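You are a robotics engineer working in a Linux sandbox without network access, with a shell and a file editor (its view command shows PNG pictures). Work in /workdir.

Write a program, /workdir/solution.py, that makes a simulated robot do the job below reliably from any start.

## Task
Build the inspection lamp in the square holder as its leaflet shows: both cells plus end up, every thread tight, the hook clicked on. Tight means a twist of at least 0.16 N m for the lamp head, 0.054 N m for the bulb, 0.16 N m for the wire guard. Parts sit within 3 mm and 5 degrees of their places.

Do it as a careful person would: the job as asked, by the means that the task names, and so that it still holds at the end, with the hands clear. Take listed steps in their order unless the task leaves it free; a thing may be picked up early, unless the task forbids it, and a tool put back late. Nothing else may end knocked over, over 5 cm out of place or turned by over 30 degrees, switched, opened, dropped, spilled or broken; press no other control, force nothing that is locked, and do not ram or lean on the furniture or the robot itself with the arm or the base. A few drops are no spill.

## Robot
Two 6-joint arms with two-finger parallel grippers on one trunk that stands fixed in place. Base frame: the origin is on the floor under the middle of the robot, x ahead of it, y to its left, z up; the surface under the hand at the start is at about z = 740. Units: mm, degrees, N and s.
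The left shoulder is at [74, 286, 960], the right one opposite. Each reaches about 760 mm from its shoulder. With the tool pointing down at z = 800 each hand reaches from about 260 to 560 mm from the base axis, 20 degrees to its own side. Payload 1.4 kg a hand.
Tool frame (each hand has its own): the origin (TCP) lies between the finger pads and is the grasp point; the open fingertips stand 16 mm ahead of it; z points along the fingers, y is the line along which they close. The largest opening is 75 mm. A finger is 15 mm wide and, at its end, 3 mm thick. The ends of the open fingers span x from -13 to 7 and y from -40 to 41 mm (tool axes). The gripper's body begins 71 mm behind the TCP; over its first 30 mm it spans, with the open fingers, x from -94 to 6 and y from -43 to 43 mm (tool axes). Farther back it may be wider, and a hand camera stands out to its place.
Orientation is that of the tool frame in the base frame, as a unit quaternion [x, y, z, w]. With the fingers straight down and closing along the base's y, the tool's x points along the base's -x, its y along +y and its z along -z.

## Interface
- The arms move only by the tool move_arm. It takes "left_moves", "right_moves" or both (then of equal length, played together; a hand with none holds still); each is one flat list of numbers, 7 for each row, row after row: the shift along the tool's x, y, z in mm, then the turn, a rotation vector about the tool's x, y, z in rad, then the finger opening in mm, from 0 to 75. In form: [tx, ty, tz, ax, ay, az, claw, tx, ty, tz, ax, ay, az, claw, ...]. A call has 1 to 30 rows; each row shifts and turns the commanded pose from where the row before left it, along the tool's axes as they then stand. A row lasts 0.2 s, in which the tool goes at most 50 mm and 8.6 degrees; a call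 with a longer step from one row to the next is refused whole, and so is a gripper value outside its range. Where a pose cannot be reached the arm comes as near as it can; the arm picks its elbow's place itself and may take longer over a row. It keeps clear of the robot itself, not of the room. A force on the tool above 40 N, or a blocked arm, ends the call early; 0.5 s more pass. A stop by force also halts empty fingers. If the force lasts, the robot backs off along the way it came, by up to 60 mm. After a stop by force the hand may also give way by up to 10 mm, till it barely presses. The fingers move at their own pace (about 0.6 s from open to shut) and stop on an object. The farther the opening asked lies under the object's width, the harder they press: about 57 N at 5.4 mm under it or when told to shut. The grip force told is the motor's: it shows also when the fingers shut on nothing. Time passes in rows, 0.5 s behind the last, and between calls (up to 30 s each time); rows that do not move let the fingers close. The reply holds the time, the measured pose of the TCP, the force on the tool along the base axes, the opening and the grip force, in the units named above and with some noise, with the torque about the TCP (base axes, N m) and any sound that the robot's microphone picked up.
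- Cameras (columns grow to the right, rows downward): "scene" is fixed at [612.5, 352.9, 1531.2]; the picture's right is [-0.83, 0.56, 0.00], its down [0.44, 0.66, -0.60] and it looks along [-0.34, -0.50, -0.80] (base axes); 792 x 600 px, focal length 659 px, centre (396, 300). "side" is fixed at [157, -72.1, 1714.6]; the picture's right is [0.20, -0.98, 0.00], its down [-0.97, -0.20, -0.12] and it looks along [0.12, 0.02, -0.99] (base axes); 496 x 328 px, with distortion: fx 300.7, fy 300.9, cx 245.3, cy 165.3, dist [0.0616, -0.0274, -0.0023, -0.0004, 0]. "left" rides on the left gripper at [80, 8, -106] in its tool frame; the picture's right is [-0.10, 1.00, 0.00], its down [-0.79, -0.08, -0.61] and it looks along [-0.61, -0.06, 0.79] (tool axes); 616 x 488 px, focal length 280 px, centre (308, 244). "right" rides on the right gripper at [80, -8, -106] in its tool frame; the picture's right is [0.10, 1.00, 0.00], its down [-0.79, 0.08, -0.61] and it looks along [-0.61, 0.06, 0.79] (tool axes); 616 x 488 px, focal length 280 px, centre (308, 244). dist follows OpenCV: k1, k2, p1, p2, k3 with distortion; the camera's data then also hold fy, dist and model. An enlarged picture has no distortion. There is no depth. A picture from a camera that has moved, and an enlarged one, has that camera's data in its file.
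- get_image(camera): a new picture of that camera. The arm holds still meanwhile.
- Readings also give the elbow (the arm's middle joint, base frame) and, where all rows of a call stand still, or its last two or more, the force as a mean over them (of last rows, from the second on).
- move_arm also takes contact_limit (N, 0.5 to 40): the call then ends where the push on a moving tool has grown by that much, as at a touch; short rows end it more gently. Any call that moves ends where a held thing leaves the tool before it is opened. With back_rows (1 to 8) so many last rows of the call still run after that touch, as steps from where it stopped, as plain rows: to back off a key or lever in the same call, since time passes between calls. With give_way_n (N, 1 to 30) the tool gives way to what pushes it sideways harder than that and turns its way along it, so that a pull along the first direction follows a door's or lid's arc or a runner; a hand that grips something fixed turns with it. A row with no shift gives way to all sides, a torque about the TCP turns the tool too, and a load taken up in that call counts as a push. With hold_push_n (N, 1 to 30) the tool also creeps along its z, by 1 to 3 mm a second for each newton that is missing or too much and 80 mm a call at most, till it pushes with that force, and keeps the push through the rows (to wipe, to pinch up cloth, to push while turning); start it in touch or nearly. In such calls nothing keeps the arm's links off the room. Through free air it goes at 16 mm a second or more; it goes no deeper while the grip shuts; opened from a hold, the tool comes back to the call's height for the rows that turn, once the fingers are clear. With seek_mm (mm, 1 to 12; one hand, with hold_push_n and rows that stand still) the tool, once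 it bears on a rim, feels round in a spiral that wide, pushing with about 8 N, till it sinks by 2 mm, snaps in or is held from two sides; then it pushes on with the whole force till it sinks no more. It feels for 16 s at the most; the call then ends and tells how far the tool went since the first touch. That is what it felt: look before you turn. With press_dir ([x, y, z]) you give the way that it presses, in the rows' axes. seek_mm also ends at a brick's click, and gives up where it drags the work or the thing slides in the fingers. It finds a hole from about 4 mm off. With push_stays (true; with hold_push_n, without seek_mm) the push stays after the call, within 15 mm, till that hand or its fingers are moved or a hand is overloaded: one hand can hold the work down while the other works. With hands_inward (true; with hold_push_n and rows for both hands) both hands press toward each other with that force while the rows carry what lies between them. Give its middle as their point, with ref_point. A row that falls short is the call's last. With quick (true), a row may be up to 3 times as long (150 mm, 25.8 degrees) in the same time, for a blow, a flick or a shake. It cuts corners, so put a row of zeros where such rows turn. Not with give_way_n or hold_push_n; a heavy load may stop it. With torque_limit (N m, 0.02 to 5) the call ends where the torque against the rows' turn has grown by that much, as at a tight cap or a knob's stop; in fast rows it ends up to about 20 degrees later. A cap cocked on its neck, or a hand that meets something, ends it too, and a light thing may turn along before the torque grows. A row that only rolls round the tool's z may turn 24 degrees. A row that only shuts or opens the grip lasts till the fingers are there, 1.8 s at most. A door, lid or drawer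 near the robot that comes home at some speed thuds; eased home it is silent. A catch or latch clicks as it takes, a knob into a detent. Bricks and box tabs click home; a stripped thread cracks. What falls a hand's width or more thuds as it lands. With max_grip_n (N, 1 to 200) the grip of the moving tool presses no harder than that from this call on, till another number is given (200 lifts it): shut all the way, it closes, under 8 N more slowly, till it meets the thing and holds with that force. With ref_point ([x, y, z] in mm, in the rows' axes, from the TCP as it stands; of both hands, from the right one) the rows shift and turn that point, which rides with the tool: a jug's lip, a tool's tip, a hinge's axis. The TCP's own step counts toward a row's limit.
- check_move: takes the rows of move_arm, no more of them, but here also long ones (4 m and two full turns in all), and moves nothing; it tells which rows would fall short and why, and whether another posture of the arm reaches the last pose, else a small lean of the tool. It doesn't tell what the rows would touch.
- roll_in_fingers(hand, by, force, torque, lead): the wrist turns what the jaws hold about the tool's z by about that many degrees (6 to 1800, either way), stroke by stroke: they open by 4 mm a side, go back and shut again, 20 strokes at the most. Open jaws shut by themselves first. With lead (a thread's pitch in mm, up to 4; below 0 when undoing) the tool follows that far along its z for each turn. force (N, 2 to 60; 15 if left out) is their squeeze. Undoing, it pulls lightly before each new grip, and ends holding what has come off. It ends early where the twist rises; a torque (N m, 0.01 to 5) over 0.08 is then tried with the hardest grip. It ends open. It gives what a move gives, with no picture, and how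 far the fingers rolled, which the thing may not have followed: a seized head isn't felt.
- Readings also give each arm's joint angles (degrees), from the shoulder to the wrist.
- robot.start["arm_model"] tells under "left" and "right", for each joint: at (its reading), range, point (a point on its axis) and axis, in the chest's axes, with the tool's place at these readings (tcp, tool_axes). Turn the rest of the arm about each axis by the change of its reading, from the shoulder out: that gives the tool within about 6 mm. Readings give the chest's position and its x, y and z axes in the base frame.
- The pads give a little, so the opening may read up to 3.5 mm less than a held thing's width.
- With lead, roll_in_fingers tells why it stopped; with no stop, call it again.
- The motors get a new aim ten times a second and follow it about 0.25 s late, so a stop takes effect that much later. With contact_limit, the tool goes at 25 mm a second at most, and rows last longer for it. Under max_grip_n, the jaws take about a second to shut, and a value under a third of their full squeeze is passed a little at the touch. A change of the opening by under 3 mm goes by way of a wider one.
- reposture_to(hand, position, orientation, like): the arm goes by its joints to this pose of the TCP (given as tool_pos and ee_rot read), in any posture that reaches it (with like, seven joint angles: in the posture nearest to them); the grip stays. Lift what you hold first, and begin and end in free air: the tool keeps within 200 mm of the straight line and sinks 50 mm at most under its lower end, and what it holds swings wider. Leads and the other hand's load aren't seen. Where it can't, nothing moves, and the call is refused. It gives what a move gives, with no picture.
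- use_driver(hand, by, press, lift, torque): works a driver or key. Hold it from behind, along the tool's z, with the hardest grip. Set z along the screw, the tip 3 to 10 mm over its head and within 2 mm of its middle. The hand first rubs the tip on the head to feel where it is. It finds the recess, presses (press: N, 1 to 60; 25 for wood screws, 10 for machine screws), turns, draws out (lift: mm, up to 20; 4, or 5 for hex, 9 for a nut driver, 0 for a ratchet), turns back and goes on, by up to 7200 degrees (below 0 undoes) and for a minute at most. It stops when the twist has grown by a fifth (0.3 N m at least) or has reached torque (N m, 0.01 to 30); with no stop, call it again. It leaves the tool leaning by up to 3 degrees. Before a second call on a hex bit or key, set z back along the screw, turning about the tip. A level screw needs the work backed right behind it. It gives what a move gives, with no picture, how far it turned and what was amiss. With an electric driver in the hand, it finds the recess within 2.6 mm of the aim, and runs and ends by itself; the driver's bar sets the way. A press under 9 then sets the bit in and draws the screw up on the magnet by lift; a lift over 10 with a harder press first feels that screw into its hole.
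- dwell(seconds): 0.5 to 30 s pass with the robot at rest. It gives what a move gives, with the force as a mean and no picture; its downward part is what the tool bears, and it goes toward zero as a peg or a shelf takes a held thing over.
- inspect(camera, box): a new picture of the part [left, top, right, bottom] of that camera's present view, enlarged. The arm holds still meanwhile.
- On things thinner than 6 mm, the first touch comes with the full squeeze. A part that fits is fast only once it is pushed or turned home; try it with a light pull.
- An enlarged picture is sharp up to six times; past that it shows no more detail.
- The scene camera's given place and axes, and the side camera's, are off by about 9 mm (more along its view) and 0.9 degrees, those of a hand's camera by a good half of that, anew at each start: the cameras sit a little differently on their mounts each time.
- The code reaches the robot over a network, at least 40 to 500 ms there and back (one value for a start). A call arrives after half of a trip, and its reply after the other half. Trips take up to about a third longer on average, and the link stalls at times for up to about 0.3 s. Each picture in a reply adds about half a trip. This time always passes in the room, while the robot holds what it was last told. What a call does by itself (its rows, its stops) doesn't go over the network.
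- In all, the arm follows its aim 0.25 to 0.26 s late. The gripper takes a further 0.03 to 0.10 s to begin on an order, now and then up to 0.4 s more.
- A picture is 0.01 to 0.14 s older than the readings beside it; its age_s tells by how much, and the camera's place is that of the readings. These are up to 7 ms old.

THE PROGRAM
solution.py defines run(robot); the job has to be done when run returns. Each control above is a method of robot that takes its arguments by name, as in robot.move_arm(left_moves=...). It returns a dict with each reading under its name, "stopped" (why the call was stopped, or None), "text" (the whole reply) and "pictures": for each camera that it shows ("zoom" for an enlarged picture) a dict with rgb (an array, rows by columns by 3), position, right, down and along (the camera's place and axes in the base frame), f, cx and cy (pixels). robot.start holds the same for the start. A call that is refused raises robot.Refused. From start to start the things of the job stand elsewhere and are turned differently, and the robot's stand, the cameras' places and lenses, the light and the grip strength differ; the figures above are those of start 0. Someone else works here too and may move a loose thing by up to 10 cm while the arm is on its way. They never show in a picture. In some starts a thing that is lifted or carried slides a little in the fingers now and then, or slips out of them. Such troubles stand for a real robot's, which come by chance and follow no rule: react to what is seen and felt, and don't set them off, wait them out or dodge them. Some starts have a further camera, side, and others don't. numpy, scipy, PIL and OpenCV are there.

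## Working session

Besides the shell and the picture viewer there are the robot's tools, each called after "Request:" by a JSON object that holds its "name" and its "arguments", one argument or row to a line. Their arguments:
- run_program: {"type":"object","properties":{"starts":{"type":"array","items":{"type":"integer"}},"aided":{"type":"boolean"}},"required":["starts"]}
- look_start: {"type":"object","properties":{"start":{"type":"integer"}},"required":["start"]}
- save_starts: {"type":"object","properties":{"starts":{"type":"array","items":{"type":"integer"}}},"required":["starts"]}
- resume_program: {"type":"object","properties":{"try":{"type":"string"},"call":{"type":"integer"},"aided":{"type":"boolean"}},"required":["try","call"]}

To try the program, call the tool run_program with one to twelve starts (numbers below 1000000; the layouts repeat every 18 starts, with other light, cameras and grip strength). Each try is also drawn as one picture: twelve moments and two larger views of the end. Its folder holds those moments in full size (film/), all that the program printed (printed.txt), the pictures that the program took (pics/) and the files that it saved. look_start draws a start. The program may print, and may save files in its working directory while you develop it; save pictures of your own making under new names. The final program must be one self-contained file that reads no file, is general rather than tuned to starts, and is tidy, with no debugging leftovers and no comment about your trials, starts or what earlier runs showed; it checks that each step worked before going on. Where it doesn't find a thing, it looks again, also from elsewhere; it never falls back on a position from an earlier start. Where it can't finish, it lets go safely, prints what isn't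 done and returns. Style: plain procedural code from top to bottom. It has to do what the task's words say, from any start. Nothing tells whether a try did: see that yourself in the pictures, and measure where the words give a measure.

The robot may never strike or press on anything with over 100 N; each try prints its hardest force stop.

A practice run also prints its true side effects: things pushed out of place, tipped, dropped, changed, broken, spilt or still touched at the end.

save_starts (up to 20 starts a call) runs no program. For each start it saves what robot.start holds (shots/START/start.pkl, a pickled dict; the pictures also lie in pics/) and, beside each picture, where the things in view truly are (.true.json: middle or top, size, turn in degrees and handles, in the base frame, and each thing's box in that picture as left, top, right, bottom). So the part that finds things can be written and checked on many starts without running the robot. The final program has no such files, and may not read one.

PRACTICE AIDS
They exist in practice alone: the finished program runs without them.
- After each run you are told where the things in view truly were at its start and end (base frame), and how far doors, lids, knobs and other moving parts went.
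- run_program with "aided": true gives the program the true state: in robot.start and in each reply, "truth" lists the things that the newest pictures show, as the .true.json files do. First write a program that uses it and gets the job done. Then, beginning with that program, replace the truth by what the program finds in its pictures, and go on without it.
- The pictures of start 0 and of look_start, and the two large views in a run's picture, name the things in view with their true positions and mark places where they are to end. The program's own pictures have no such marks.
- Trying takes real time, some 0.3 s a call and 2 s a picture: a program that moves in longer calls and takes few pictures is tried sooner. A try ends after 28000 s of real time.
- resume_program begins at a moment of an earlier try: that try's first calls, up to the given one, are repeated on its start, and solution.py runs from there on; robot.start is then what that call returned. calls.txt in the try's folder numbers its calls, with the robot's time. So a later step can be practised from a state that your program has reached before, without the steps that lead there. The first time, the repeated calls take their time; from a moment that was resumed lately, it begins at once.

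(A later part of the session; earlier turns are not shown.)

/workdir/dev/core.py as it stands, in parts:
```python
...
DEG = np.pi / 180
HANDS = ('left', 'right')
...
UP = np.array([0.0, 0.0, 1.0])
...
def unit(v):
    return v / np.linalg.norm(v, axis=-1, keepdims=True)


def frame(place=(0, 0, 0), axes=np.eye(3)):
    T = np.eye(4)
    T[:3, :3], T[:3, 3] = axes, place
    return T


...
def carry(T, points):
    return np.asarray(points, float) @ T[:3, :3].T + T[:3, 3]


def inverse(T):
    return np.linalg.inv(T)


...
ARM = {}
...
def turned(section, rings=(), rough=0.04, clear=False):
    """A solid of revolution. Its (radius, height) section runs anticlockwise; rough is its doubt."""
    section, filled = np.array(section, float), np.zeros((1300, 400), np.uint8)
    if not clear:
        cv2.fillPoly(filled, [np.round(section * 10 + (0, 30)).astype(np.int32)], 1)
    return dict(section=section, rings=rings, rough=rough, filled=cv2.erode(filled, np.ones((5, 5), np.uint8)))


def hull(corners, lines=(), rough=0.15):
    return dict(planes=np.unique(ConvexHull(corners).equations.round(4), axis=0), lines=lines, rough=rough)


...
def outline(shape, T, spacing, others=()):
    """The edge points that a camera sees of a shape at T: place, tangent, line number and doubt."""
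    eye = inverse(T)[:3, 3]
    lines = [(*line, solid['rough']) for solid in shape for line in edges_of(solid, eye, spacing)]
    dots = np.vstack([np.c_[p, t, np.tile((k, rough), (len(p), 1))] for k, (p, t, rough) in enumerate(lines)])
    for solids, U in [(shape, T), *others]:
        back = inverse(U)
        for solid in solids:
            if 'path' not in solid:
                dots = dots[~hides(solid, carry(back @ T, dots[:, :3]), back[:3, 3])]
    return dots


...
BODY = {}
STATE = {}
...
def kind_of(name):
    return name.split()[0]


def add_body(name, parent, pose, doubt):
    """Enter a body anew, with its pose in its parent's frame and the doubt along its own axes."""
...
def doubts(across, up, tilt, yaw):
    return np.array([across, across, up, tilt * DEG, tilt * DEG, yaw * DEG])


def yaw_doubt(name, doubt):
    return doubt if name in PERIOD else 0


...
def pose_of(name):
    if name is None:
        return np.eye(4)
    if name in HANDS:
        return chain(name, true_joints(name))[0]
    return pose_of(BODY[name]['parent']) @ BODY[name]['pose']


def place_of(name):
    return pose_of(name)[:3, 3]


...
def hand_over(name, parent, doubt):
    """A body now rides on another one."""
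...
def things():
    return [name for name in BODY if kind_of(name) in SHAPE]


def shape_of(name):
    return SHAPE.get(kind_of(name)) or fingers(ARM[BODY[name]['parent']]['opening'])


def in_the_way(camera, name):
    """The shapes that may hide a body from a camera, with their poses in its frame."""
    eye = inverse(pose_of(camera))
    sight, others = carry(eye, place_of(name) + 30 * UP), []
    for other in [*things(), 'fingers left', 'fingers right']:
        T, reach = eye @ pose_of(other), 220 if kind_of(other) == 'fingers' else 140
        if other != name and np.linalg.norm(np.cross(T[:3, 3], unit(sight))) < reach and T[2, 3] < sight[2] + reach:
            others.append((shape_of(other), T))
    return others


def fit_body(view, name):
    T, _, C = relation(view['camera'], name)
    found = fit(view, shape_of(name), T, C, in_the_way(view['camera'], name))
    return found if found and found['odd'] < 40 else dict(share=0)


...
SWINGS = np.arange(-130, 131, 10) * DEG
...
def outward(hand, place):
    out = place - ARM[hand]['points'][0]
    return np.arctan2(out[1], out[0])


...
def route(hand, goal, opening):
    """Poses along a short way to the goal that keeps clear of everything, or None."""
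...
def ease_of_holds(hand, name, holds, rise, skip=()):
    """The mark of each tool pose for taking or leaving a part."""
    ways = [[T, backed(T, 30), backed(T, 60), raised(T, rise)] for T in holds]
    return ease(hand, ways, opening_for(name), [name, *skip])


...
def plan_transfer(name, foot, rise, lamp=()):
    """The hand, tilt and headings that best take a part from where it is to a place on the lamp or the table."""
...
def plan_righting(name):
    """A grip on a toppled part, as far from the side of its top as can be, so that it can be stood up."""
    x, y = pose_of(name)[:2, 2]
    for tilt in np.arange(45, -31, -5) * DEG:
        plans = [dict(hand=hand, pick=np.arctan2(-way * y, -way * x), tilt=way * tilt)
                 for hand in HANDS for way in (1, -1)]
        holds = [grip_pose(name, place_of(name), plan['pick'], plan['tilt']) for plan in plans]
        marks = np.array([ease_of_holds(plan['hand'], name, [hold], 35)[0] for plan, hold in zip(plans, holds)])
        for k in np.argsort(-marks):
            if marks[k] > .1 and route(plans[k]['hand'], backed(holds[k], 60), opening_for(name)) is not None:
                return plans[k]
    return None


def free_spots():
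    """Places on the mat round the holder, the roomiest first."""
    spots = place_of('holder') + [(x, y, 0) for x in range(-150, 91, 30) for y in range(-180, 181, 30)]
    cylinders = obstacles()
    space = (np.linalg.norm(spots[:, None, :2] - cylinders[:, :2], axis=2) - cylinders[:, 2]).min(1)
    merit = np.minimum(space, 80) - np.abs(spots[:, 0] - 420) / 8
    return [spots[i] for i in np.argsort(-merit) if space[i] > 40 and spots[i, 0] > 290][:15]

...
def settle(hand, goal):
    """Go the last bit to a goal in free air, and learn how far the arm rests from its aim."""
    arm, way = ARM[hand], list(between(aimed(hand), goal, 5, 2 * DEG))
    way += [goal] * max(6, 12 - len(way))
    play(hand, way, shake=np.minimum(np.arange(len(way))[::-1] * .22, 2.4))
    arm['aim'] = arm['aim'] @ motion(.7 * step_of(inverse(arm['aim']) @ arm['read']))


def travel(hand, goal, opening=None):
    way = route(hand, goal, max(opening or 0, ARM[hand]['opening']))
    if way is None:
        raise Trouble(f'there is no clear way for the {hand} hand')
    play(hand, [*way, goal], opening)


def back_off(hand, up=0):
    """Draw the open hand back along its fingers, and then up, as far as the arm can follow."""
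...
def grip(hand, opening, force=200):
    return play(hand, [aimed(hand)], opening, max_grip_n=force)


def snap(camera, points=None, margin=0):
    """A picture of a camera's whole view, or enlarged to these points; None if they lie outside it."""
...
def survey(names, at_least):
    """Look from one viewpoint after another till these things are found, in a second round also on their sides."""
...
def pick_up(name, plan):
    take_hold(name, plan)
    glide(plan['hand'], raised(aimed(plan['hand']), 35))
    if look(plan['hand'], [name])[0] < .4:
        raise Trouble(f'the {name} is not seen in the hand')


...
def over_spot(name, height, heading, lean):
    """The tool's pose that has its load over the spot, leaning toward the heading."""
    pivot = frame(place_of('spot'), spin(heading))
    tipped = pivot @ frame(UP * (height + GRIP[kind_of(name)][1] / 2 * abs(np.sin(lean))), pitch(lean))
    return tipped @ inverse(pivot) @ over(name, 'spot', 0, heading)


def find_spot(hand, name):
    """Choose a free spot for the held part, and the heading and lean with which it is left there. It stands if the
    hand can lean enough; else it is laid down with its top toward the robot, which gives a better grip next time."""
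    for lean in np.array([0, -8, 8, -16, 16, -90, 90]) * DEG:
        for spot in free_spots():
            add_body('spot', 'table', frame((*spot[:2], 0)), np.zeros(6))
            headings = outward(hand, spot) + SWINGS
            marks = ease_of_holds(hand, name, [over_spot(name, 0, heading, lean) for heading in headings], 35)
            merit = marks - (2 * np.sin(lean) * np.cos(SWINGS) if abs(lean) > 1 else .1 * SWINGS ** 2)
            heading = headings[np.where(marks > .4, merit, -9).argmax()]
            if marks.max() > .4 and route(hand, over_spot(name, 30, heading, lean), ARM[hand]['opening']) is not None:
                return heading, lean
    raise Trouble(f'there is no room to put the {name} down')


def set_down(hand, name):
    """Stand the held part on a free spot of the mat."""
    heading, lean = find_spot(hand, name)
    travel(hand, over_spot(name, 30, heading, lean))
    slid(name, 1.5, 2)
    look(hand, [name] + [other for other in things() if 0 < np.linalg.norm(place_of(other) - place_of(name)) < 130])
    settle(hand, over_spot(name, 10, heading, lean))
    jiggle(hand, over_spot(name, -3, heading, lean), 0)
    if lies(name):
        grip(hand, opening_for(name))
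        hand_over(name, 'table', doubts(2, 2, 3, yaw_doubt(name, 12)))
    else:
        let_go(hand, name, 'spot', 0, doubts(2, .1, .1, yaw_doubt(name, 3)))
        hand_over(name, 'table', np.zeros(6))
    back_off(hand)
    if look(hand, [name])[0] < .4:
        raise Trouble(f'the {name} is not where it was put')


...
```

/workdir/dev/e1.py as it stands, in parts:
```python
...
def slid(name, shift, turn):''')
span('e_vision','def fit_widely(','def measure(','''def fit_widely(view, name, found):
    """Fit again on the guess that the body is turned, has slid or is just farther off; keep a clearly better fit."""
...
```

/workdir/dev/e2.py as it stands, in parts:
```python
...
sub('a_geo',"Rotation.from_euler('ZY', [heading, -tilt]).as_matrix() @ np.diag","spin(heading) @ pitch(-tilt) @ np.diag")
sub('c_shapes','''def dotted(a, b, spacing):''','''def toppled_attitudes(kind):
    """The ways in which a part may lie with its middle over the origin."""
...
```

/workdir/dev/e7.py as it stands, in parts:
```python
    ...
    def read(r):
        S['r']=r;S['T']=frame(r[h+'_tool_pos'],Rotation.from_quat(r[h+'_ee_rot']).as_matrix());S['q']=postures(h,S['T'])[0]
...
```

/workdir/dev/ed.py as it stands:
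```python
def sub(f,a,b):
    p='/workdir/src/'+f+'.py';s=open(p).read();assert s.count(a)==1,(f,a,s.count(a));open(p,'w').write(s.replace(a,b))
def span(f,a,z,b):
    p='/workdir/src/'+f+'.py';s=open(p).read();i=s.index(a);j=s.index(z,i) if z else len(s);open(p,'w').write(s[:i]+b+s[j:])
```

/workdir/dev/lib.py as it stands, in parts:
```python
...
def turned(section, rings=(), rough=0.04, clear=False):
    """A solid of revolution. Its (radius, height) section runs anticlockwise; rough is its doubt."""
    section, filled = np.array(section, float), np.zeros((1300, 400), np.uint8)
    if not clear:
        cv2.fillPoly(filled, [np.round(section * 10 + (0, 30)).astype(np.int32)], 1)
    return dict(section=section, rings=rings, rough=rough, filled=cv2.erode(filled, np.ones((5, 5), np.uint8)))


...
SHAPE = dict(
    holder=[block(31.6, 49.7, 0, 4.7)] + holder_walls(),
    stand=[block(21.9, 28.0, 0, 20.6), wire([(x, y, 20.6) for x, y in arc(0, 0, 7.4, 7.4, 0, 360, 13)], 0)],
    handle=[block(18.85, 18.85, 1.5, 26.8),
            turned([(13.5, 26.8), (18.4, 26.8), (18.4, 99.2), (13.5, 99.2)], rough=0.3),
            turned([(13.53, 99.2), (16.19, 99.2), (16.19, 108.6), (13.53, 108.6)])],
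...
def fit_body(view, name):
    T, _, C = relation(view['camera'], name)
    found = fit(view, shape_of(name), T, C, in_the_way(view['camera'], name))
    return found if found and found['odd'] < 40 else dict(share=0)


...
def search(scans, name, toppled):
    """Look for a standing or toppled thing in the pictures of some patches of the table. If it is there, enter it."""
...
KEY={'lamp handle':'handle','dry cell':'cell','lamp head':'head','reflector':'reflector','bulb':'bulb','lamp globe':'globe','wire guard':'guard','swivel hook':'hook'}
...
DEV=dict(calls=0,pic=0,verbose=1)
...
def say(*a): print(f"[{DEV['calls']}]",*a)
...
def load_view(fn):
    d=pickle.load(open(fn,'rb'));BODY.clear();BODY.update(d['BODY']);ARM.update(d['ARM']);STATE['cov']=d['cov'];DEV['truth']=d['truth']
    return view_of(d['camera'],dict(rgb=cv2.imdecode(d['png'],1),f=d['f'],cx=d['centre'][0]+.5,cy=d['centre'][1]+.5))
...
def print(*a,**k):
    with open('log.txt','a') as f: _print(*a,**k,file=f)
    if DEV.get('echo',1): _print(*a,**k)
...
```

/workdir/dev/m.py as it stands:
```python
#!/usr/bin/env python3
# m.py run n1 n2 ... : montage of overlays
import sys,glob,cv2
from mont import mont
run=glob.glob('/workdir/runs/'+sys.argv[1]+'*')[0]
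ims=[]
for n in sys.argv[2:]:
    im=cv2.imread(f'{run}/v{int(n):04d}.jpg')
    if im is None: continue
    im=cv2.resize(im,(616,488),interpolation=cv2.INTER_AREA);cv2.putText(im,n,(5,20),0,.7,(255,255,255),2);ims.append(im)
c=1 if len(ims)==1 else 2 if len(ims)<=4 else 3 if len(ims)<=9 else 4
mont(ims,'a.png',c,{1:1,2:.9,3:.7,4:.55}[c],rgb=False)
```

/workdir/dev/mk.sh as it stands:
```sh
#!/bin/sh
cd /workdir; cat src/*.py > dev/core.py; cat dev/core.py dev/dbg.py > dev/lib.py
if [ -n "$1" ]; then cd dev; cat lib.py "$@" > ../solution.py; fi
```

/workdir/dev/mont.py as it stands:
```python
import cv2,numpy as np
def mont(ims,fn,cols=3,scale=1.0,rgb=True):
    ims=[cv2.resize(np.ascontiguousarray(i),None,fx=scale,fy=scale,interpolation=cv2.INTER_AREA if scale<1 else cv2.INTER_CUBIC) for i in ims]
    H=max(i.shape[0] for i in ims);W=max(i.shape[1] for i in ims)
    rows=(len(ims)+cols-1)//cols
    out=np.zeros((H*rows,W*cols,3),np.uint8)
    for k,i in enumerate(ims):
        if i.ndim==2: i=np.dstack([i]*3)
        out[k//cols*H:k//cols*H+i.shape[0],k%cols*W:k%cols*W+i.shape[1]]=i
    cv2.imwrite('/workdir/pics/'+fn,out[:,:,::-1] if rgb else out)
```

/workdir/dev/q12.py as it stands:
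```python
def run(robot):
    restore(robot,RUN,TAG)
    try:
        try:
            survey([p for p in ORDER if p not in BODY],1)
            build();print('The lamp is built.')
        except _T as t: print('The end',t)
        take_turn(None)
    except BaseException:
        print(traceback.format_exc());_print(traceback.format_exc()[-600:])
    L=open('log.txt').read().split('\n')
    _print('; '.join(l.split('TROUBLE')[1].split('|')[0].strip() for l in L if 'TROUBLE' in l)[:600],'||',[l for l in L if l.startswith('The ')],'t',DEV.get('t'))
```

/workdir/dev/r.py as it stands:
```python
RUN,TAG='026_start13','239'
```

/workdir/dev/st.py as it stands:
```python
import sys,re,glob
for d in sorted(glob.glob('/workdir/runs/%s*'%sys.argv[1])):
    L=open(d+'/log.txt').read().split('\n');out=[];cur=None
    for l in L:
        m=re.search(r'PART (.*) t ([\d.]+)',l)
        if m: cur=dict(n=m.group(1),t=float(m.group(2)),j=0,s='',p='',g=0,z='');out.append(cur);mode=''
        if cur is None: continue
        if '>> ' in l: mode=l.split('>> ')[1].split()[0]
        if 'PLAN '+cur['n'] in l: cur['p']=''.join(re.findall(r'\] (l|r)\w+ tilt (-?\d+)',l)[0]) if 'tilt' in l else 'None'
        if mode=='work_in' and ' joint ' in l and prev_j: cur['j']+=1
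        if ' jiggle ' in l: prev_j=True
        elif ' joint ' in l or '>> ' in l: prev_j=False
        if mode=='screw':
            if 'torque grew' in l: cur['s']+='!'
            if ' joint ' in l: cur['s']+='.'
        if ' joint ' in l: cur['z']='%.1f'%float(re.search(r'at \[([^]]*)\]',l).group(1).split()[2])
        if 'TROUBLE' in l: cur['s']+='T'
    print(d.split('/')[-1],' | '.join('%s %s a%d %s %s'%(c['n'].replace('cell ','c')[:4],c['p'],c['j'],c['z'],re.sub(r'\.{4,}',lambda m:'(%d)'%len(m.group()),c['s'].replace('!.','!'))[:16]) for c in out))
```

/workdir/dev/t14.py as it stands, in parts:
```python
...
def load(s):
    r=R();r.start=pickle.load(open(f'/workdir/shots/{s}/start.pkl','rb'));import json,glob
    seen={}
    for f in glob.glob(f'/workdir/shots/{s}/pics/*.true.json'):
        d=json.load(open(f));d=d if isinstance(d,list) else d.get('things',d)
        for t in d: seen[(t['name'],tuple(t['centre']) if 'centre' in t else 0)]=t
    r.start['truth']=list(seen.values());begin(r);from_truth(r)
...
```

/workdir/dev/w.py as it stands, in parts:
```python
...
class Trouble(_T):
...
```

View /workdir/pics/a.png

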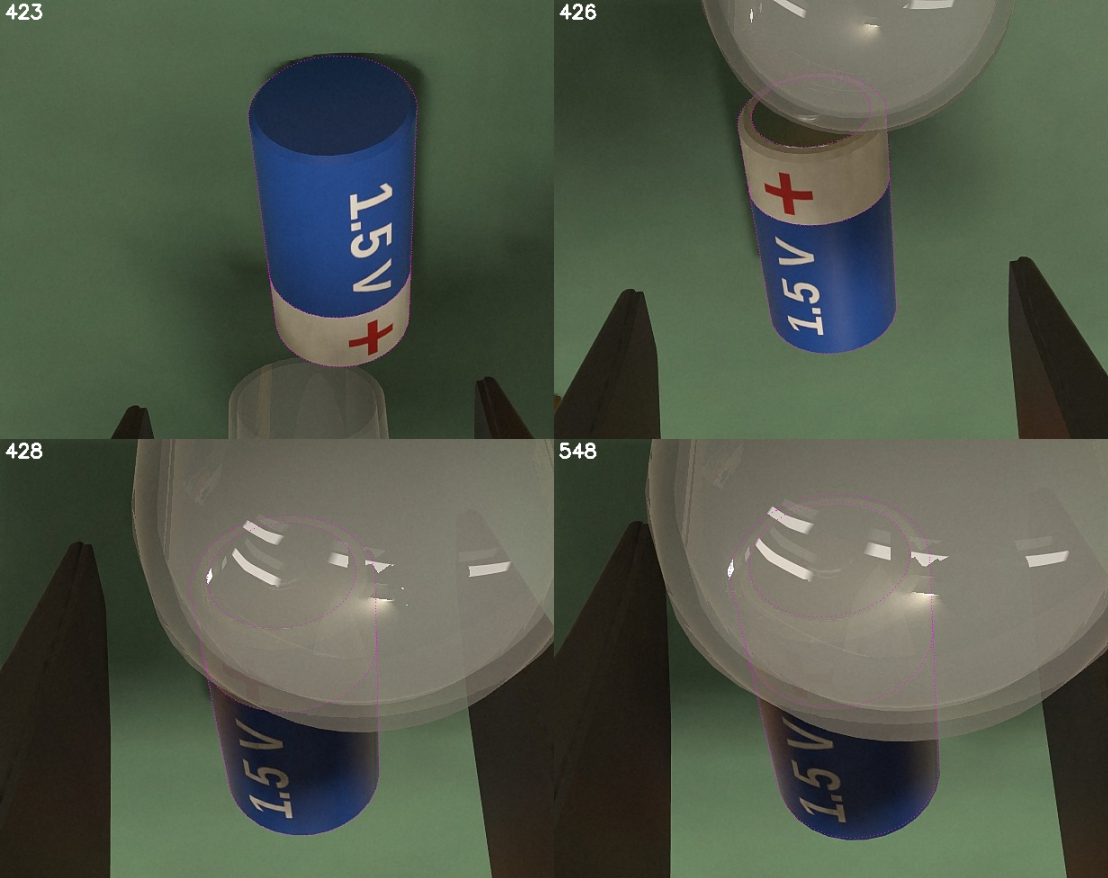

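```bash
cd /workdir/dev; export OMP_NUM_THREADS=1 OPENBLAS_NUM_THREADS=1; cat > t35.py <<'EOF'
from lib import *
import re,glob,collections
W=sys.stdout.write
clear=SHAPE['globe'];opaque=[turned(clear[0]['section'],clear[0]['rings'])]
res=collections.defaultdict(list)
for d in sorted(glob.glob('/workdir/runs/025*'))[int(sys.argv[1])::2]:
    part=None;k=0
    for l in open(d+'/log.txt').read().split('\n'):
        m=re.search(r'PART (.*) t ',l)
        if m: part=m[1]
        m=re.match(r'\[(\d+)\]    see (left|right) (head|reflector|guard|hook) ([\d.]+)',l)
        if m and part in('globe','guard','hook'):
            k+=1
            if k%3 and m[3]!='reflector': continue
            v=load_view(f'{d}/s{int(m[1]):04d}.pkl');out=[]
            for sh in (clear,opaque):
                SHAPE['globe']=sh;out.append(fit_body(v,m[3]))
            if out[0]['share']>0 and out[1]['share']>0:
                res[part,m[3]].append((out[0]['share'],out[1]['share'],np.linalg.norm((out[0]['pose']-out[1]['pose'])[:3,3])))
            else: W(f'{d} {m[1]} {m[3]} {out[0]["share"]} {out[1]["share"]}\n')
for k,a in res.items():
    a=np.array(a);W(f'{k} n{len(a)} clear {np.percentile(a[:,0],[0,10,50])} opaque {np.percentile(a[:,1],[0,10,50])} diff {np.percentile(a[:,2],[50,90,100])}\n')
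EOF
./mk.sh; (python3 t35.py 1 > /tmp/a.txt 2>&1 &) ; python3 t35.py 0; sleep 5; cat /tmp/a.txt
```

```text
('globe', 'head') n10 clear [0.74 0.75 0.79] opaque [0.8  0.81 0.81] diff [0.07 0.11 0.21]
('globe', 'reflector') n5 clear [0.8  0.8  0.82] opaque [0.72 0.77 0.88] diff [0.1  0.34 0.44]
('guard', 'guard') n41 clear [0.44 0.73 0.8 ] opaque [0.44 0.73 0.82] diff [0.01 0.08 0.12]
('guard', 'head') n32 clear [0.57 0.7  0.74] opaque [0.61 0.7  0.83] diff [0.24 2.27 5.14]
('hook', 'hook') n18 clear [0.79 0.82 0.85] opaque [0.79 0.82 0.85] diff [0. 0. 0.]
('hook', 'guard') n9 clear [0.68 0.7  0.72] opaque [0.72 0.74 0.76] diff [0.12 0.22 0.3 ]
('globe', 'head') n10 clear [0.73 0.73 0.76] opaque [0.79 0.8  0.82] diff [0.05 0.11 0.13]
('globe', 'reflector') n5 clear [0.82 0.82 0.87] opaque [0.84 0.84 0.89] diff [0.12 0.18 0.19]
('guard', 'guard') n36 clear [0.72 0.76 0.8 ] opaque [0.74 0.77 0.8 ] diff [0.02 0.11 0.23]
('guard', 'head') n30 clear [0.56 0.66 0.75] opaque [0.69 0.73 0.83] diff [0.18 1.78 5.18]
('hook', 'hook') n17 clear [0.74 0.81 0.85] opaque [0.74 0.81 0.85] diff [0. 0. 0.]
('hook', 'guard') n8 clear [0.7  0.71 0.75] opaque [0.74 0.75 0.78] diff [0.13 0.2  0.25]
```

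```bash
cd /workdir/dev; export OMP_NUM_THREADS=1 OPENBLAS_NUM_THREADS=1; cat > e4.py <<'EOF'
from ed import *
span('c_shapes','''    if not clear:
''','def hull(','''    cv2.fillPoly(filled, [np.round(section * 10 + (0, 30)).astype(np.int32)], 1)
    return dict(section=section, rings=rings, rough=rough, clear=clear, filled=cv2.erode(filled, np.ones((5, 5))))


''')
sub('c_shapes',"            if 'path' not in solid:","            if 'path' not in solid and not (solids is shape and solid.get('clear')):")
span('e_vision','def in_the_way(','def fit_body(','''def in_the_way(camera, name):
    """The shapes that may hide a body from a camera, with their poses in its frame. The milky globe hides what is
    far behind it, but not the parts of the lamp that it is put on."""
    eye = inverse(pose_of(camera))
    sight, others = carry(eye, place_of(name) + 30 * UP), []
    for other in [*things(), 'fingers left', 'fingers right']:
        T, reach = eye @ pose_of(other), 220 if kind_of(other) == 'fingers' else 140
        near = np.linalg.norm(np.cross(T[:3, 3], unit(sight))) < reach and T[2, 3] < sight[2] + reach
        if near and other != name and (other != 'globe' or BODY[other]['parent'] == 'table'):
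            others.append((shape_of(other), T))
    return others


''')
span('j_steps','def find_spot(','def set_down(','''def choose_spot(place):
    add_body('spot', 'table', frame((*place[:2], 0)), np.zeros(6))


def find_spot(hand, name):
    """Choose a free spot for the held part, and the heading and lean with which it is left there. It stands if the
    hand can lean enough; else it is laid down with its top toward the robot, which gives a better grip next time."""
    for lean in np.array([0, -8, 8, -16, 16, -90, 90]) * DEG:
        options = []
        for rank, place in enumerate(free_spots()):
            choose_spot(place)
            headings = outward(hand, place) + SWINGS
            marks = ease_of_holds(hand, name, [over_spot(name, 0, heading, lean) for heading in headings], 35)
            merit = marks - .05 * rank - (2 * np.sin(lean) * np.cos(headings) if abs(lean) > 1 else .1 * SWINGS ** 2)
            best = np.where(marks > .4, merit, -99).argmax()
            if marks[best] > .4:
                options.append((merit[best], headings[best], place))
        for _, heading, place in sorted(options, key=lambda option: -option[0]):
            choose_spot(place)
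            if route(hand, over_spot(name, 30, heading, lean), ARM[hand]['opening']) is not None:
                return heading, lean
    raise Trouble(f'there is no room to put the {name} down')


''')
sub('g_plan','''                 for hand in HANDS for way in (1, -1)]
''','''                 for hand in HANDS for way in (1, -1) if (name, hand, way * tilt) not in STATE['failed']]
''')
sub('j_steps',"hand_over(name, 'table', doubts(2, 2, 3, yaw_doubt(name, 12)))","hand_over(name, 'table', doubts(5, 2, 3, yaw_doubt(name, 12)))")
EOF
python3 e4.py; ./mk.sh; (python3 t34.py 1 18 > /tmp/a.txt 2>&1 &) ; python3 t34.py 2 18 | grep "90\|-90"; sleep 20; grep "90'" /tmp/a.txt; echo "RUN,TAG='028_start13','370'" > r.py; ./mk.sh w.py r.py q12.py
```

```text
cell 1 [502.  75.] -30 ['l10>90', 'l15>-90', 'l45>0'] 3s
cell 2 [539. 137.] -45 ['l10>90', 'l35>-8'] 2s
guard [ 577. -143.] -45 ['r0>-90', 'r-20>90', 'l30>-90'] 4s
bulb [375. -10.] -90 ['r45>-8'] 1s
guard [ 563. -207.] -60 ['r15>-90', 'l45>-8'] 2s
cell 1 [575. 151.] -45 ['l20>90', 'l10>-90', 'l25>-16'] 3s
globe [ 507. -123.] -90 ['r45>0'] 0s
cell 2 [477. 337.] -60 ['l-15>90', 'l30>-8'] 2s
hook [243. -63.] -15 ['r-25>90', 'l35>-16'] 2s
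guard [ 433. -270.] 15 ['r-20>90', 'l45>-16'] 2s
globe [ 433. -219.] 15 ['r-10>90', 'l40>0'] 2s
cell 1 [463. 191.] -90 ['l-10>90', 'l40>0'] 2s
```

Request:
{"name": "resume_program", "arguments": {
  "try": "028_start13",
  "call": 370,
  "aided": true
}}

```text
start 13: the program ran to its end; ended at 1824 s after 609 calls; force stops 0; side effects: none; picture: runs/029_start13/film.png
truly, at the start (base frame, mm): lamp handle middle [408.0, -4.0, 794.0], turned -57.0 degrees; dry cell middle [544.0, 126.0, 765.0], turned -53.0 degrees; dry cell middle [404.0, 196.0, 765.0], turned -116.0 degrees; reflector middle [558.0, 60.0, 748.0], turned 101.0 degrees; lamp globe middle [339.0, -104.0, 774.0], turned 177.0 degrees; lamp head middle [258.0, 15.0, 758.0], turned -97.0 degrees; bulb middle [312.0, 257.0, 765.0], turned -23.0 degrees; wire guard middle [505.0, -114.0, 783.0], turned -75.0 degrees; swivel hook middle [260.0, -69.0, 767.0], turned 115.0 degrees; red scrap tray middle [315.0, 450.0, 752.0], turned -87.0 degrees; yellow banana plug middle [491.0, -279.0, 747.0], turned 90.0 degrees; yellow patch lead middle [345.0, -357.0, 743.0]; black thumb nut middle [415.0, 569.0, 876.0], turned -90.0 degrees; stripped gear middle [465.0, 465.0, 754.0], turned -90.0 degrees; gearbox cover middle [415.0, 630.0, 858.0], turned -90.0 degrees
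truly, at the end (base frame, mm): lamp handle middle [415.0, 90.0, 799.0], turned 1.0 degrees; dry cell middle [415.0, 89.0, 828.0], turned 25.0 degrees; dry cell middle [416.0, 90.0, 778.0], turned -175.0 degrees; reflector middle [415.0, 90.0, 875.0], turned 164.0 degrees; lamp globe middle [415.0, 90.0, 901.0], turned -152.0 degrees; lamp head middle [415.0, 90.0, 863.0], turned -89.0 degrees; bulb middle [415.0, 90.0, 893.0], turned 0.0 degrees; wire guard middle [415.0, 90.0, 911.0], turned -166.0 degrees; swivel hook middle [415.0, 90.0, 975.0], turned 29.0 degrees; black thumb nut middle [415.0, 569.0, 876.0], turned -90.0 degrees; red scrap tray middle [315.0, 450.0, 752.0], turned -87.0 degrees; gearbox cover middle [415.0, 630.0, 858.0], turned -90.0 degrees; yellow patch lead middle [345.0, -357.0, 743.0]; yellow banana plug middle [491.0, -435.0, 747.0], turned 90.0 degrees; stripped gear middle [465.0, 465.0, 754.0], turned -90.0 degrees; blue banana plug middle [491.0, -482.0, 747.0], turned 90.0 degrees
the globe is not where it was || ['The lamp is built.'] t 1824.1
```

```bash
cd /workdir/dev; grep "RIGHT\|SPOT\|TROUBLE\|FOUND" ../runs/029_start13/log.txt | cut -c1-150; grep -B5 TROUBLE ../runs/029_start13/log.txt | cut -c1-150; grep "joint.*cell\|jiggle.*cell" ../runs/029_start13/log.txt | cut -c1-120 | tail -12; python3 st.py 029; python3 m.py 029_start13 $(grep -B1 TROUBLE ../runs/029_start13/log.txt | sed -n 1p | sed 's/\[\([0-9]*\).*/\1/'); python3 - <<'EOF'
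import pickle,glob
f=sorted(glob.glob('/workdir/runs/029_start13/s*.pkl'))
for g in f[::-1]:
    t=[x for x in pickle.load(open(g,'rb'))['truth'] if 'cell' in x['name']]
    if len(t)==2: print([(x['centre'],x['tilt']) for x in t]);break
EOF
```

```text
[372] RIGHT handle [351. -37. 760.] None
[383] SPOT globe [463. -64. 741.] [-42.   0.]
[390] RIGHT handle [351. -37. 760.] ('left', 32, 5)
[399] SPOT handle [464. 266. 741.] [105. -16.]
[407] RIGHT cell 1 [374. 222. 754.] ('left', -48, 20)
[417] SPOT cell 1 [344. -94. 741.] [-154.   90.]
[424] RIGHT cell 1 [347. -98. 755.] ('left', 26, 15)
[436] SPOT cell 1 [374. -95. 741.] [ -2. -90.]
[443] RIGHT cell 1 [374. -88. 753.] ('right', -2, 15)
[454] SPOT cell 1 [374. -94. 742.] [ -7. -90.]
[461] RIGHT cell 1 [375. -93. 754.] ('right', -7, 20)
[470] SPOT cell 1 [374. -94. 742.] [-27. -90.]
[477] RIGHT cell 2 [481. 153. 754.] ('left', -26, 25)
[487] SPOT cell 2 [374. 266. 741.] [ 84. -16.]
[504] SPOT head [313. 145. 742.] [-32.   0.]
[511] RIGHT guard [ 440. -213.  768.] ('left', -16, 45)
[522] SPOT guard [493.  -5. 741.] [ 75. -16.]
[559] RIGHT cell 1 [373. -96. 754.] ('left', -26, 25)
[570] SPOT cell 1 [463. 235. 741.] [ 81. -16.]
[812] TROUBLE the globe is not where it was | globe[391.0, -26.0] z740.0 t0 y-159.0
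[847] FOUND globe  camera right [378. -31. 740.] | globe[391.0, -26.0] z740.0 t0 y-159.0
[809] CHECKPOINT 809
[809] PLAN globe [464. -63. 741.] -> [403.  85. 868.] right tilt 25 pick 60 put 48 swing 48..48 cpu 88
[809] >> pick_up ['globe'] t 1513.9
[809] >> park ['left'] t 1513.9
[812]    see right globe 0.11 moved [-0.  0. -0.  0. -0.  0.]
[812] TROUBLE the globe is not where it was | globe[391.0, -26.0] z740.0 t0 y-159.0
[600] joint left cell 1 [0.77 0.88] at [  0.5   -0.47 112.14] tilt [-0.   0.1] sd [0.12 0.17 0.17] | 
[601] jiggle r 0.3 cell 1 at [ -0.21   0.32 103.91] tilt [-0.1  0.1] sd [1 [-1.2, -0.3, -0.9]
[602] jiggle r 0.3 cell 1 at [ 0.45  0.46 80.08] tilt [-0.  -0.2] sd [1.52 [2.7, -0.5, 0.0]
[603] joint left cell 1 [0.77 0.88] at [ 0.06  1.02 79.55] tilt [-0.1 -0.2] sd [0.17 0.24 0.14] | 
[620] joint left cell 2 [0.79 0.81] at [ -3.73   0.5  126.11] tilt [0.  0.3] sd [0.15 0.21 0.29] | 
[622] joint left cell 2 [0.8  0.87] at [ -1.7   -0.93 115.33] tilt [0.4 0.3] sd [0.12 0.17 0.22] | 
[625] joint left cell 2 [0.78 0.87] at [  1.03  -0.82 112.51] tilt [0.1 0.1] sd [0.11 0.17 0.22] | 
[627] joint left cell 2 [0.78 0.88] at [ -0.06  -0.29 112.3 ] tilt [0.1 0.1] sd [0.1  0.14 0.19] | 
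[628] jiggle r 0.3 cell 2 at [ -0.01   0.09 104.57] tilt [ 0.  -0.1] sd [1 [0.1, -0.3, -0.8]
[629] jiggle r 0.3 cell 2 at [ 0.69  0.45 80.85] tilt [-0.2 -0.2] sd [1.49 [-0.6, -0.2, -0.9]
[630] joint left cell 2 [0.73 0.87] at [ 0.76  0.24 80.46] tilt [-0.1 -0.1] sd [0.18 0.24 0.2 ] | 
[633] joint left cell 2 [0.85 0.86] at [ 0.84 -0.2  57.05] tilt [-0.   0.8] sd [0.23 0.28 0.32] | 
029_start13 hand l25 a1 5.2  | c1 l30 a1 79.5  | c2 l20 a1 57.0  | head l25 a1 100.2 (9)!! | refl l40 a1 21.7  | bulb l25 a1 22.4 (9)!! | glob r25 a0  T | glob r30 a1 22.2  | guar r35 a1 22.1 (9)!! | hook r40 a1 79.7 
[([415.0, 89.0, 828.0], 0), ([416.0, 90.0, 778.0], 0)]
```

View /workdir/pics/a.png

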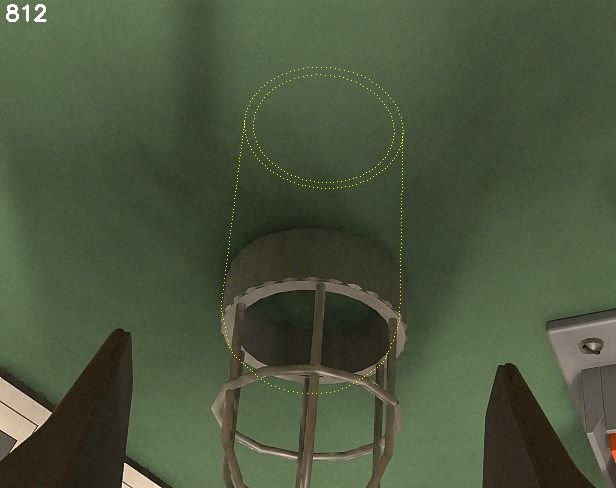

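```bash
cd /workdir/dev; python3 - <<'EOF'
import pickle,glob
last=None
for g in sorted(glob.glob('/workdir/runs/029_start13/s*.pkl')):
    t=[x for x in pickle.load(open(g,'rb'))['truth'] if 'globe' in x['name']]
    if t and (t[0]['centre'],t[0]['yaw'])!=last: last=(t[0]['centre'],t[0]['yaw']);print(g[-9:],last)
    if t and 790<int(g[-8:-4])<813 or t and 480<int(g[-8:-4])<560: print('   ',g[-9:],end='')
EOF
```

```text
s0372.pkl ([324.0, -116.0, 774.0], 177.0)
s0383.pkl ([322.0, -114.0, 803.0], 177.0)
s0385.pkl ([473.0, -58.0, 807.0], -161.0)
s0390.pkl ([478.0, -56.0, 774.0], -159.0)
    s0482.pkl    s0484.pkl    s0487.pkl    s0490.pkl    s0495.pkl    s0497.pkl    s0499.pkl    s0501.pkl    s0504.pkl    s0506.pkl    s0511.pkl    s0513.pkl    s0515.pkl    s0517.pkl    s0519.pkl    s0522.pkl    s0525.pkl    s0530.pkl    s0532.pkl    s0534.pkl    s0536.pkl    s0539.pkl    s0541.pkl    s0543.pkl    s0546.pkl    s0548.pkl    s0550.pkl    s0552.pkl    s0556.pkl    s0559.pkl    s0792.pkl    s0797.pkl    s0802.pkl    s0807.pkl    s0809.pkls0812.pkl ([391.0, -26.0, 774.0], -159.0)
    s0812.pkls0859.pkl ([389.0, -29.0, 804.0], -159.0)
s0861.pkl ([409.0, 90.0, 977.0], -151.0)
s0863.pkl ([416.0, 89.0, 961.0], -151.0)
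s0866.pkl ([417.0, 90.0, 921.0], -152.0)
s0868.pkl ([416.0, 91.0, 924.0], -151.0)
s0873.pkl ([416.0, 90.0, 901.0], -151.0)
s0896.pkl ([416.0, 91.0, 901.0], -151.0)
s0899.pkl ([416.0, 91.0, 901.0], -152.0)
s0904.pkl ([416.0, 91.0, 901.0], -153.0)
s0929.pkl ([416.0, 91.0, 901.0], -154.0)
s0934.pkl ([416.0, 91.0, 901.0], -153.0)
s0949.pkl ([416.0, 90.0, 901.0], -151.0)
s0970.pkl ([415.0, 90.0, 901.0], -151.0)
s0978.pkl ([415.0, 90.0, 901.0], -152.0)
```

```bash
cd /workdir/dev; cat > q13.py <<'EOF'
_build=build
def build():
    for name in ('hook','bulb','globe'):
        try:
            plan=next(filter(None,(plan_transfer(name,s,35) for s in free_spots()[:4])),None)
            if not plan: continue
            hand=plan['hand'];pick_up(name,plan);done=False
            for lean in np.array([55,48,-55,-48,40,-40])*DEG:
                for place in free_spots():
                    choose_spot(place);hs=outward(hand,place)+SWINGS
                    m=ease_of_holds(hand,name,[over_spot(name,5,h,lean) for h in hs],35)
                    if m.max()>.3 and route(hand,over_spot(name,30,hs[m.argmax()],lean),30) is not None: done=True;break
                if done: break
            h=hs[m.argmax()];travel(hand,over_spot(name,30,h,lean));settle(hand,over_spot(name,5,h,lean))
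            grip(hand,75);del BODY[name];back_off(hand,30);STATE['robot'].dwell(seconds=3);snap(hand)
            say('DROP',name,round(lean/DEG),[t for t in DEV['truth'] if KEY.get(t['name'])==kind_of(name)])
            survey([name],1)
        except _T as e: say('X',e)
    _build()
EOF
./mk.sh w.py q13.py
```

```text
(no output)
```

Request:
{"name": "run_program", "arguments": {
  "starts": [3,9,12],
  "aided": true
}}

```text
start 3: the program ran to its end; ended at 506 s after 388 calls; force stops 0; side effects: none; picture: runs/030_start3/film.png
truly, at the start (base frame, mm): lamp handle middle [616.0, 17.0, 794.0], turned 124.0 degrees; dry cell middle [473.0, 178.0, 765.0], turned 125.0 degrees; dry cell middle [337.0, 282.0, 765.0], turned -18.0 degrees; reflector middle [624.0, -58.0, 748.0], turned -37.0 degrees; lamp globe middle [343.0, -129.0, 774.0], turned 108.0 degrees; lamp head middle [602.0, 229.0, 758.0], turned 12.0 degrees; bulb middle [560.0, 115.0, 765.0], turned -147.0 degrees; wire guard middle [463.0, -116.0, 783.0], turned -123.0 degrees; swivel hook middle [322.0, 167.0, 767.0], turned -174.0 degrees; yellow patch lead middle [395.0, -407.0, 743.0]; red scrap tray middle [365.0, 400.0, 752.0], turned -87.0 degrees; yellow banana plug middle [541.0, -485.0, 747.0], turned 90.0 degrees; black thumb nut middle [465.0, 519.0, 876.0], turned -90.0 degrees; yellow banana plug middle [541.0, -329.0, 747.0], turned 90.0 degrees; blue banana plug middle [541.0, -532.0, 747.0], turned 90.0 degrees; stripped gear middle [515.0, 415.0, 754.0], turned -90.0 degrees
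truly, at the end (base frame, mm): lamp handle middle [616.0, 17.0, 794.0], turned 124.0 degrees; dry cell middle [473.0, 178.0, 765.0], turned 125.0 degrees; dry cell middle [337.0, 282.0, 765.0], turned -18.0 degrees; reflector middle [624.0, -58.0, 748.0], turned -37.0 degrees; lamp globe middle [574.0, 143.0, 759.0], turned 12.0 degrees; lamp head middle [602.0, 229.0, 758.0], turned 12.0 degrees; bulb middle [364.0, 154.0, 753.0], turned 133.0 degrees; wire guard middle [463.0, -116.0, 783.0], turned -123.0 degrees; swivel hook middle [347.0, 96.0, 750.0], turned 41.0 degrees; black thumb nut middle [465.0, 519.0, 876.0], turned -90.0 degrees; red scrap tray middle [365.0, 400.0, 752.0], turned -87.0 degrees; gearbox cover middle [465.0, 580.0, 858.0], turned -90.0 degrees; yellow patch lead middle [395.0, -407.0, 743.0]; stripped gear middle [515.0, 415.0, 754.0], turned -90.0 degrees; yellow banana plug middle [541.0, -485.0, 747.0], turned 90.0 degrees; blue banana plug middle [541.0, -532.0, 747.0], turned 90.0 degrees
the hook cannot be taken out of the holder; the hook cannot be taken out of the holder; the hook cannot be taken out of the holder; the hook cannot be taken out of the holder; the hook cannot be taken out of the holder; the hook cannot be taken out of the holder; the hook cannot be taken out of the holder; the hook cannot be taken out of the holder; the hook cannot be taken out of the holder; the  || ['The lamp is not finished; not done: handle, cell 1, cell 2, head, reflector, bulb, globe, guard, hook.'] t 468.9

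start 9: the program ran to its end; ended at 674 s after 403 calls; force stops 0; side effects: none; picture: runs/030_start9/film.png
truly, at the start (base frame, mm): lamp handle middle [266.0, -167.0, 794.0], turned 120.0 degrees; dry cell middle [427.0, 319.0, 765.0], turned 114.0 degrees; dry cell middle [411.0, 148.0, 765.0], turned -94.0 degrees; reflector middle [360.0, 187.0, 748.0], turned 93.0 degrees; lamp globe middle [488.0, -53.0, 774.0], turned 54.0 degrees; lamp head middle [362.0, -63.0, 758.0], turned -63.0 degrees; bulb middle [333.0, 52.0, 765.0], turned -117.0 degrees; wire guard middle [356.0, -165.0, 783.0], turned -171.0 degrees; swivel hook middle [510.0, 27.0, 767.0], turned 115.0 degrees; yellow banana plug middle [491.0, -329.0, 747.0], turned 90.0 degrees; yellow patch lead middle [345.0, -407.0, 743.0]; red scrap tray middle [315.0, 400.0, 752.0], turned -87.0 degrees; black thumb nut middle [415.0, 519.0, 876.0], turned -90.0 degrees; stripped gear middle [465.0, 415.0, 754.0], turned -90.0 degrees; lamp leaflet middle [682.0, 122.0, 873.0], turned -102.0 degrees; yellow banana plug middle [491.0, -485.0, 747.0], turned 90.0 degrees
truly, at the end (base frame, mm): lamp handle middle [266.0, -167.0, 794.0], turned 120.0 degrees; dry cell middle [427.0, 319.0, 765.0], turned 114.0 degrees; dry cell middle [411.0, 148.0, 765.0], turned -94.0 degrees; reflector middle [360.0, 187.0, 748.0], turned 93.0 degrees; lamp globe middle [514.0, -14.0, 759.0], turned 173.0 degrees; lamp head middle [362.0, -63.0, 758.0], turned -63.0 degrees; bulb middle [468.0, 248.0, 753.0], turned 31.0 degrees; wire guard middle [356.0, -165.0, 783.0], turned -171.0 degrees; swivel hook middle [513.0, 256.0, 750.0], turned -24.0 degrees; black thumb nut middle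 [415.0, 519.0, 876.0], turned -90.0 degrees; gearbox cover middle [415.0, 580.0, 858.0], turned -90.0 degrees; red scrap tray middle [315.0, 400.0, 752.0], turned -87.0 degrees; yellow patch lead middle [345.0, -407.0, 743.0]; stripped gear middle [465.0, 415.0, 754.0], turned -90.0 degrees; yellow banana plug middle [491.0, -485.0, 747.0], turned 90.0 degrees; blue banana plug middle [491.0, -532.0, 747.0], turned 90.0 degrees
the hook cannot be taken out of the holder; the hook cannot be taken out of the holder; the hook cannot be taken out of the holder; the hook cannot be taken out of the holder; the hook cannot be taken out of the holder; the hook cannot be taken out of the holder; the hook cannot be taken out of the holder; the hook cannot be taken out of the holder; the hook cannot be taken out of the holder; the  || ['The lamp is not finished; not done: handle, cell 1, cell 2, head, reflector, bulb, globe, guard, hook.'] t 634.7

start 12: the program ran to its end; ended at 555 s after 353 calls; force stops 0; side effects: none; picture: runs/030_start12/film.png
truly, at the start (base frame, mm): lamp handle middle [429.0, 165.0, 794.0], turned -54.0 degrees; dry cell middle [461.0, 327.0, 765.0], turned 108.0 degrees; dry cell middle [364.0, 10.0, 765.0], turned -5.0 degrees; reflector middle [605.0, 6.0, 748.0], turned 179.0 degrees; lamp globe middle [573.0, -72.0, 774.0], turned 41.0 degrees; lamp head middle [587.0, 245.0, 758.0], turned 127.0 degrees; bulb middle [422.0, 229.0, 765.0], turned -72.0 degrees; wire guard middle [532.0, -169.0, 783.0], turned 164.0 degrees; swivel hook middle [432.0, -109.0, 767.0], turned -75.0 degrees; black thumb nut middle [465.0, 519.0, 876.0], turned -90.0 degrees; gearbox cover middle [465.0, 580.0, 858.0], turned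 -90.0 degrees; red scrap tray middle [365.0, 400.0, 752.0], turned -87.0 degrees; stripped gear middle [515.0, 415.0, 754.0], turned -90.0 degrees; yellow banana plug middle [541.0, -329.0, 747.0], turned 90.0 degrees; yellow patch lead middle [395.0, -407.0, 743.0]
truly, at the end (base frame, mm): lamp handle middle [429.0, 165.0, 794.0], turned -54.0 degrees; dry cell middle [461.0, 327.0, 765.0], turned 108.0 degrees; dry cell middle [364.0, 10.0, 765.0], turned -5.0 degrees; reflector middle [605.0, 6.0, 748.0], turned 179.0 degrees; lamp globe middle [353.0, 71.0, 759.0], turned 14.0 degrees; lamp head middle [587.0, 245.0, 758.0], turned 127.0 degrees; bulb middle [409.0, -142.0, 753.0], turned 101.0 degrees; wire guard middle [532.0, -169.0, 783.0], turned 164.0 degrees; swivel hook middle [426.0, -190.0, 750.0], turned 177.0 degrees; black thumb nut middle [465.0, 519.0, 876.0], turned -90.0 degrees; red scrap tray middle [365.0, 400.0, 752.0], turned -87.0 degrees; gearbox cover middle [465.0, 580.0, 858.0], turned -90.0 degrees; yellow patch lead middle [395.0, -407.0, 743.0]; stripped gear middle [515.0, 415.0, 754.0], turned -90.0 degrees; yellow banana plug middle [541.0, -485.0, 747.0], turned 90.0 degrees; blue banana plug middle [541.0, -532.0, 747.0], turned 90.0 degrees
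the hook cannot be taken out of the holder; the hook cannot be taken out of the holder; the hook cannot be taken out of the holder; the hook cannot be taken out of the holder; the hook cannot be taken out of the holder; the hook cannot be taken out of the holder; the hook cannot be taken out of the holder; the hook cannot be taken out of the holder; the hook cannot be taken out of the holder; the  || ['The lamp is not finished; not done: handle, cell 1, cell 2, head, reflector, bulb, globe, guard, hook.'] t 503.7
```

```bash
cd /workdir; ls; wc -l src/*.py; ls runs | tail -20
```

```text
dev
pics
runs
shots
solution.py
src
start0
   93 src/a_geo.py
   49 src/b_kin.py
  161 src/c_shapes.py
  157 src/d_filter.py
  194 src/e_vision.py
   87 src/f_search.py
  196 src/g_plan.py
  112 src/h_move.py
   64 src/i_find.py
  434 src/j_steps.py
 1547 total
025_start101
025_start102
025_start103
025_start104
025_start105
025_start106
025_start107
025_start108
025_start109
025_start110
025_start111
026_start1
026_start13
026_start3
027_start13
028_start13
029_start13
030_start12
030_start3
030_start9
```

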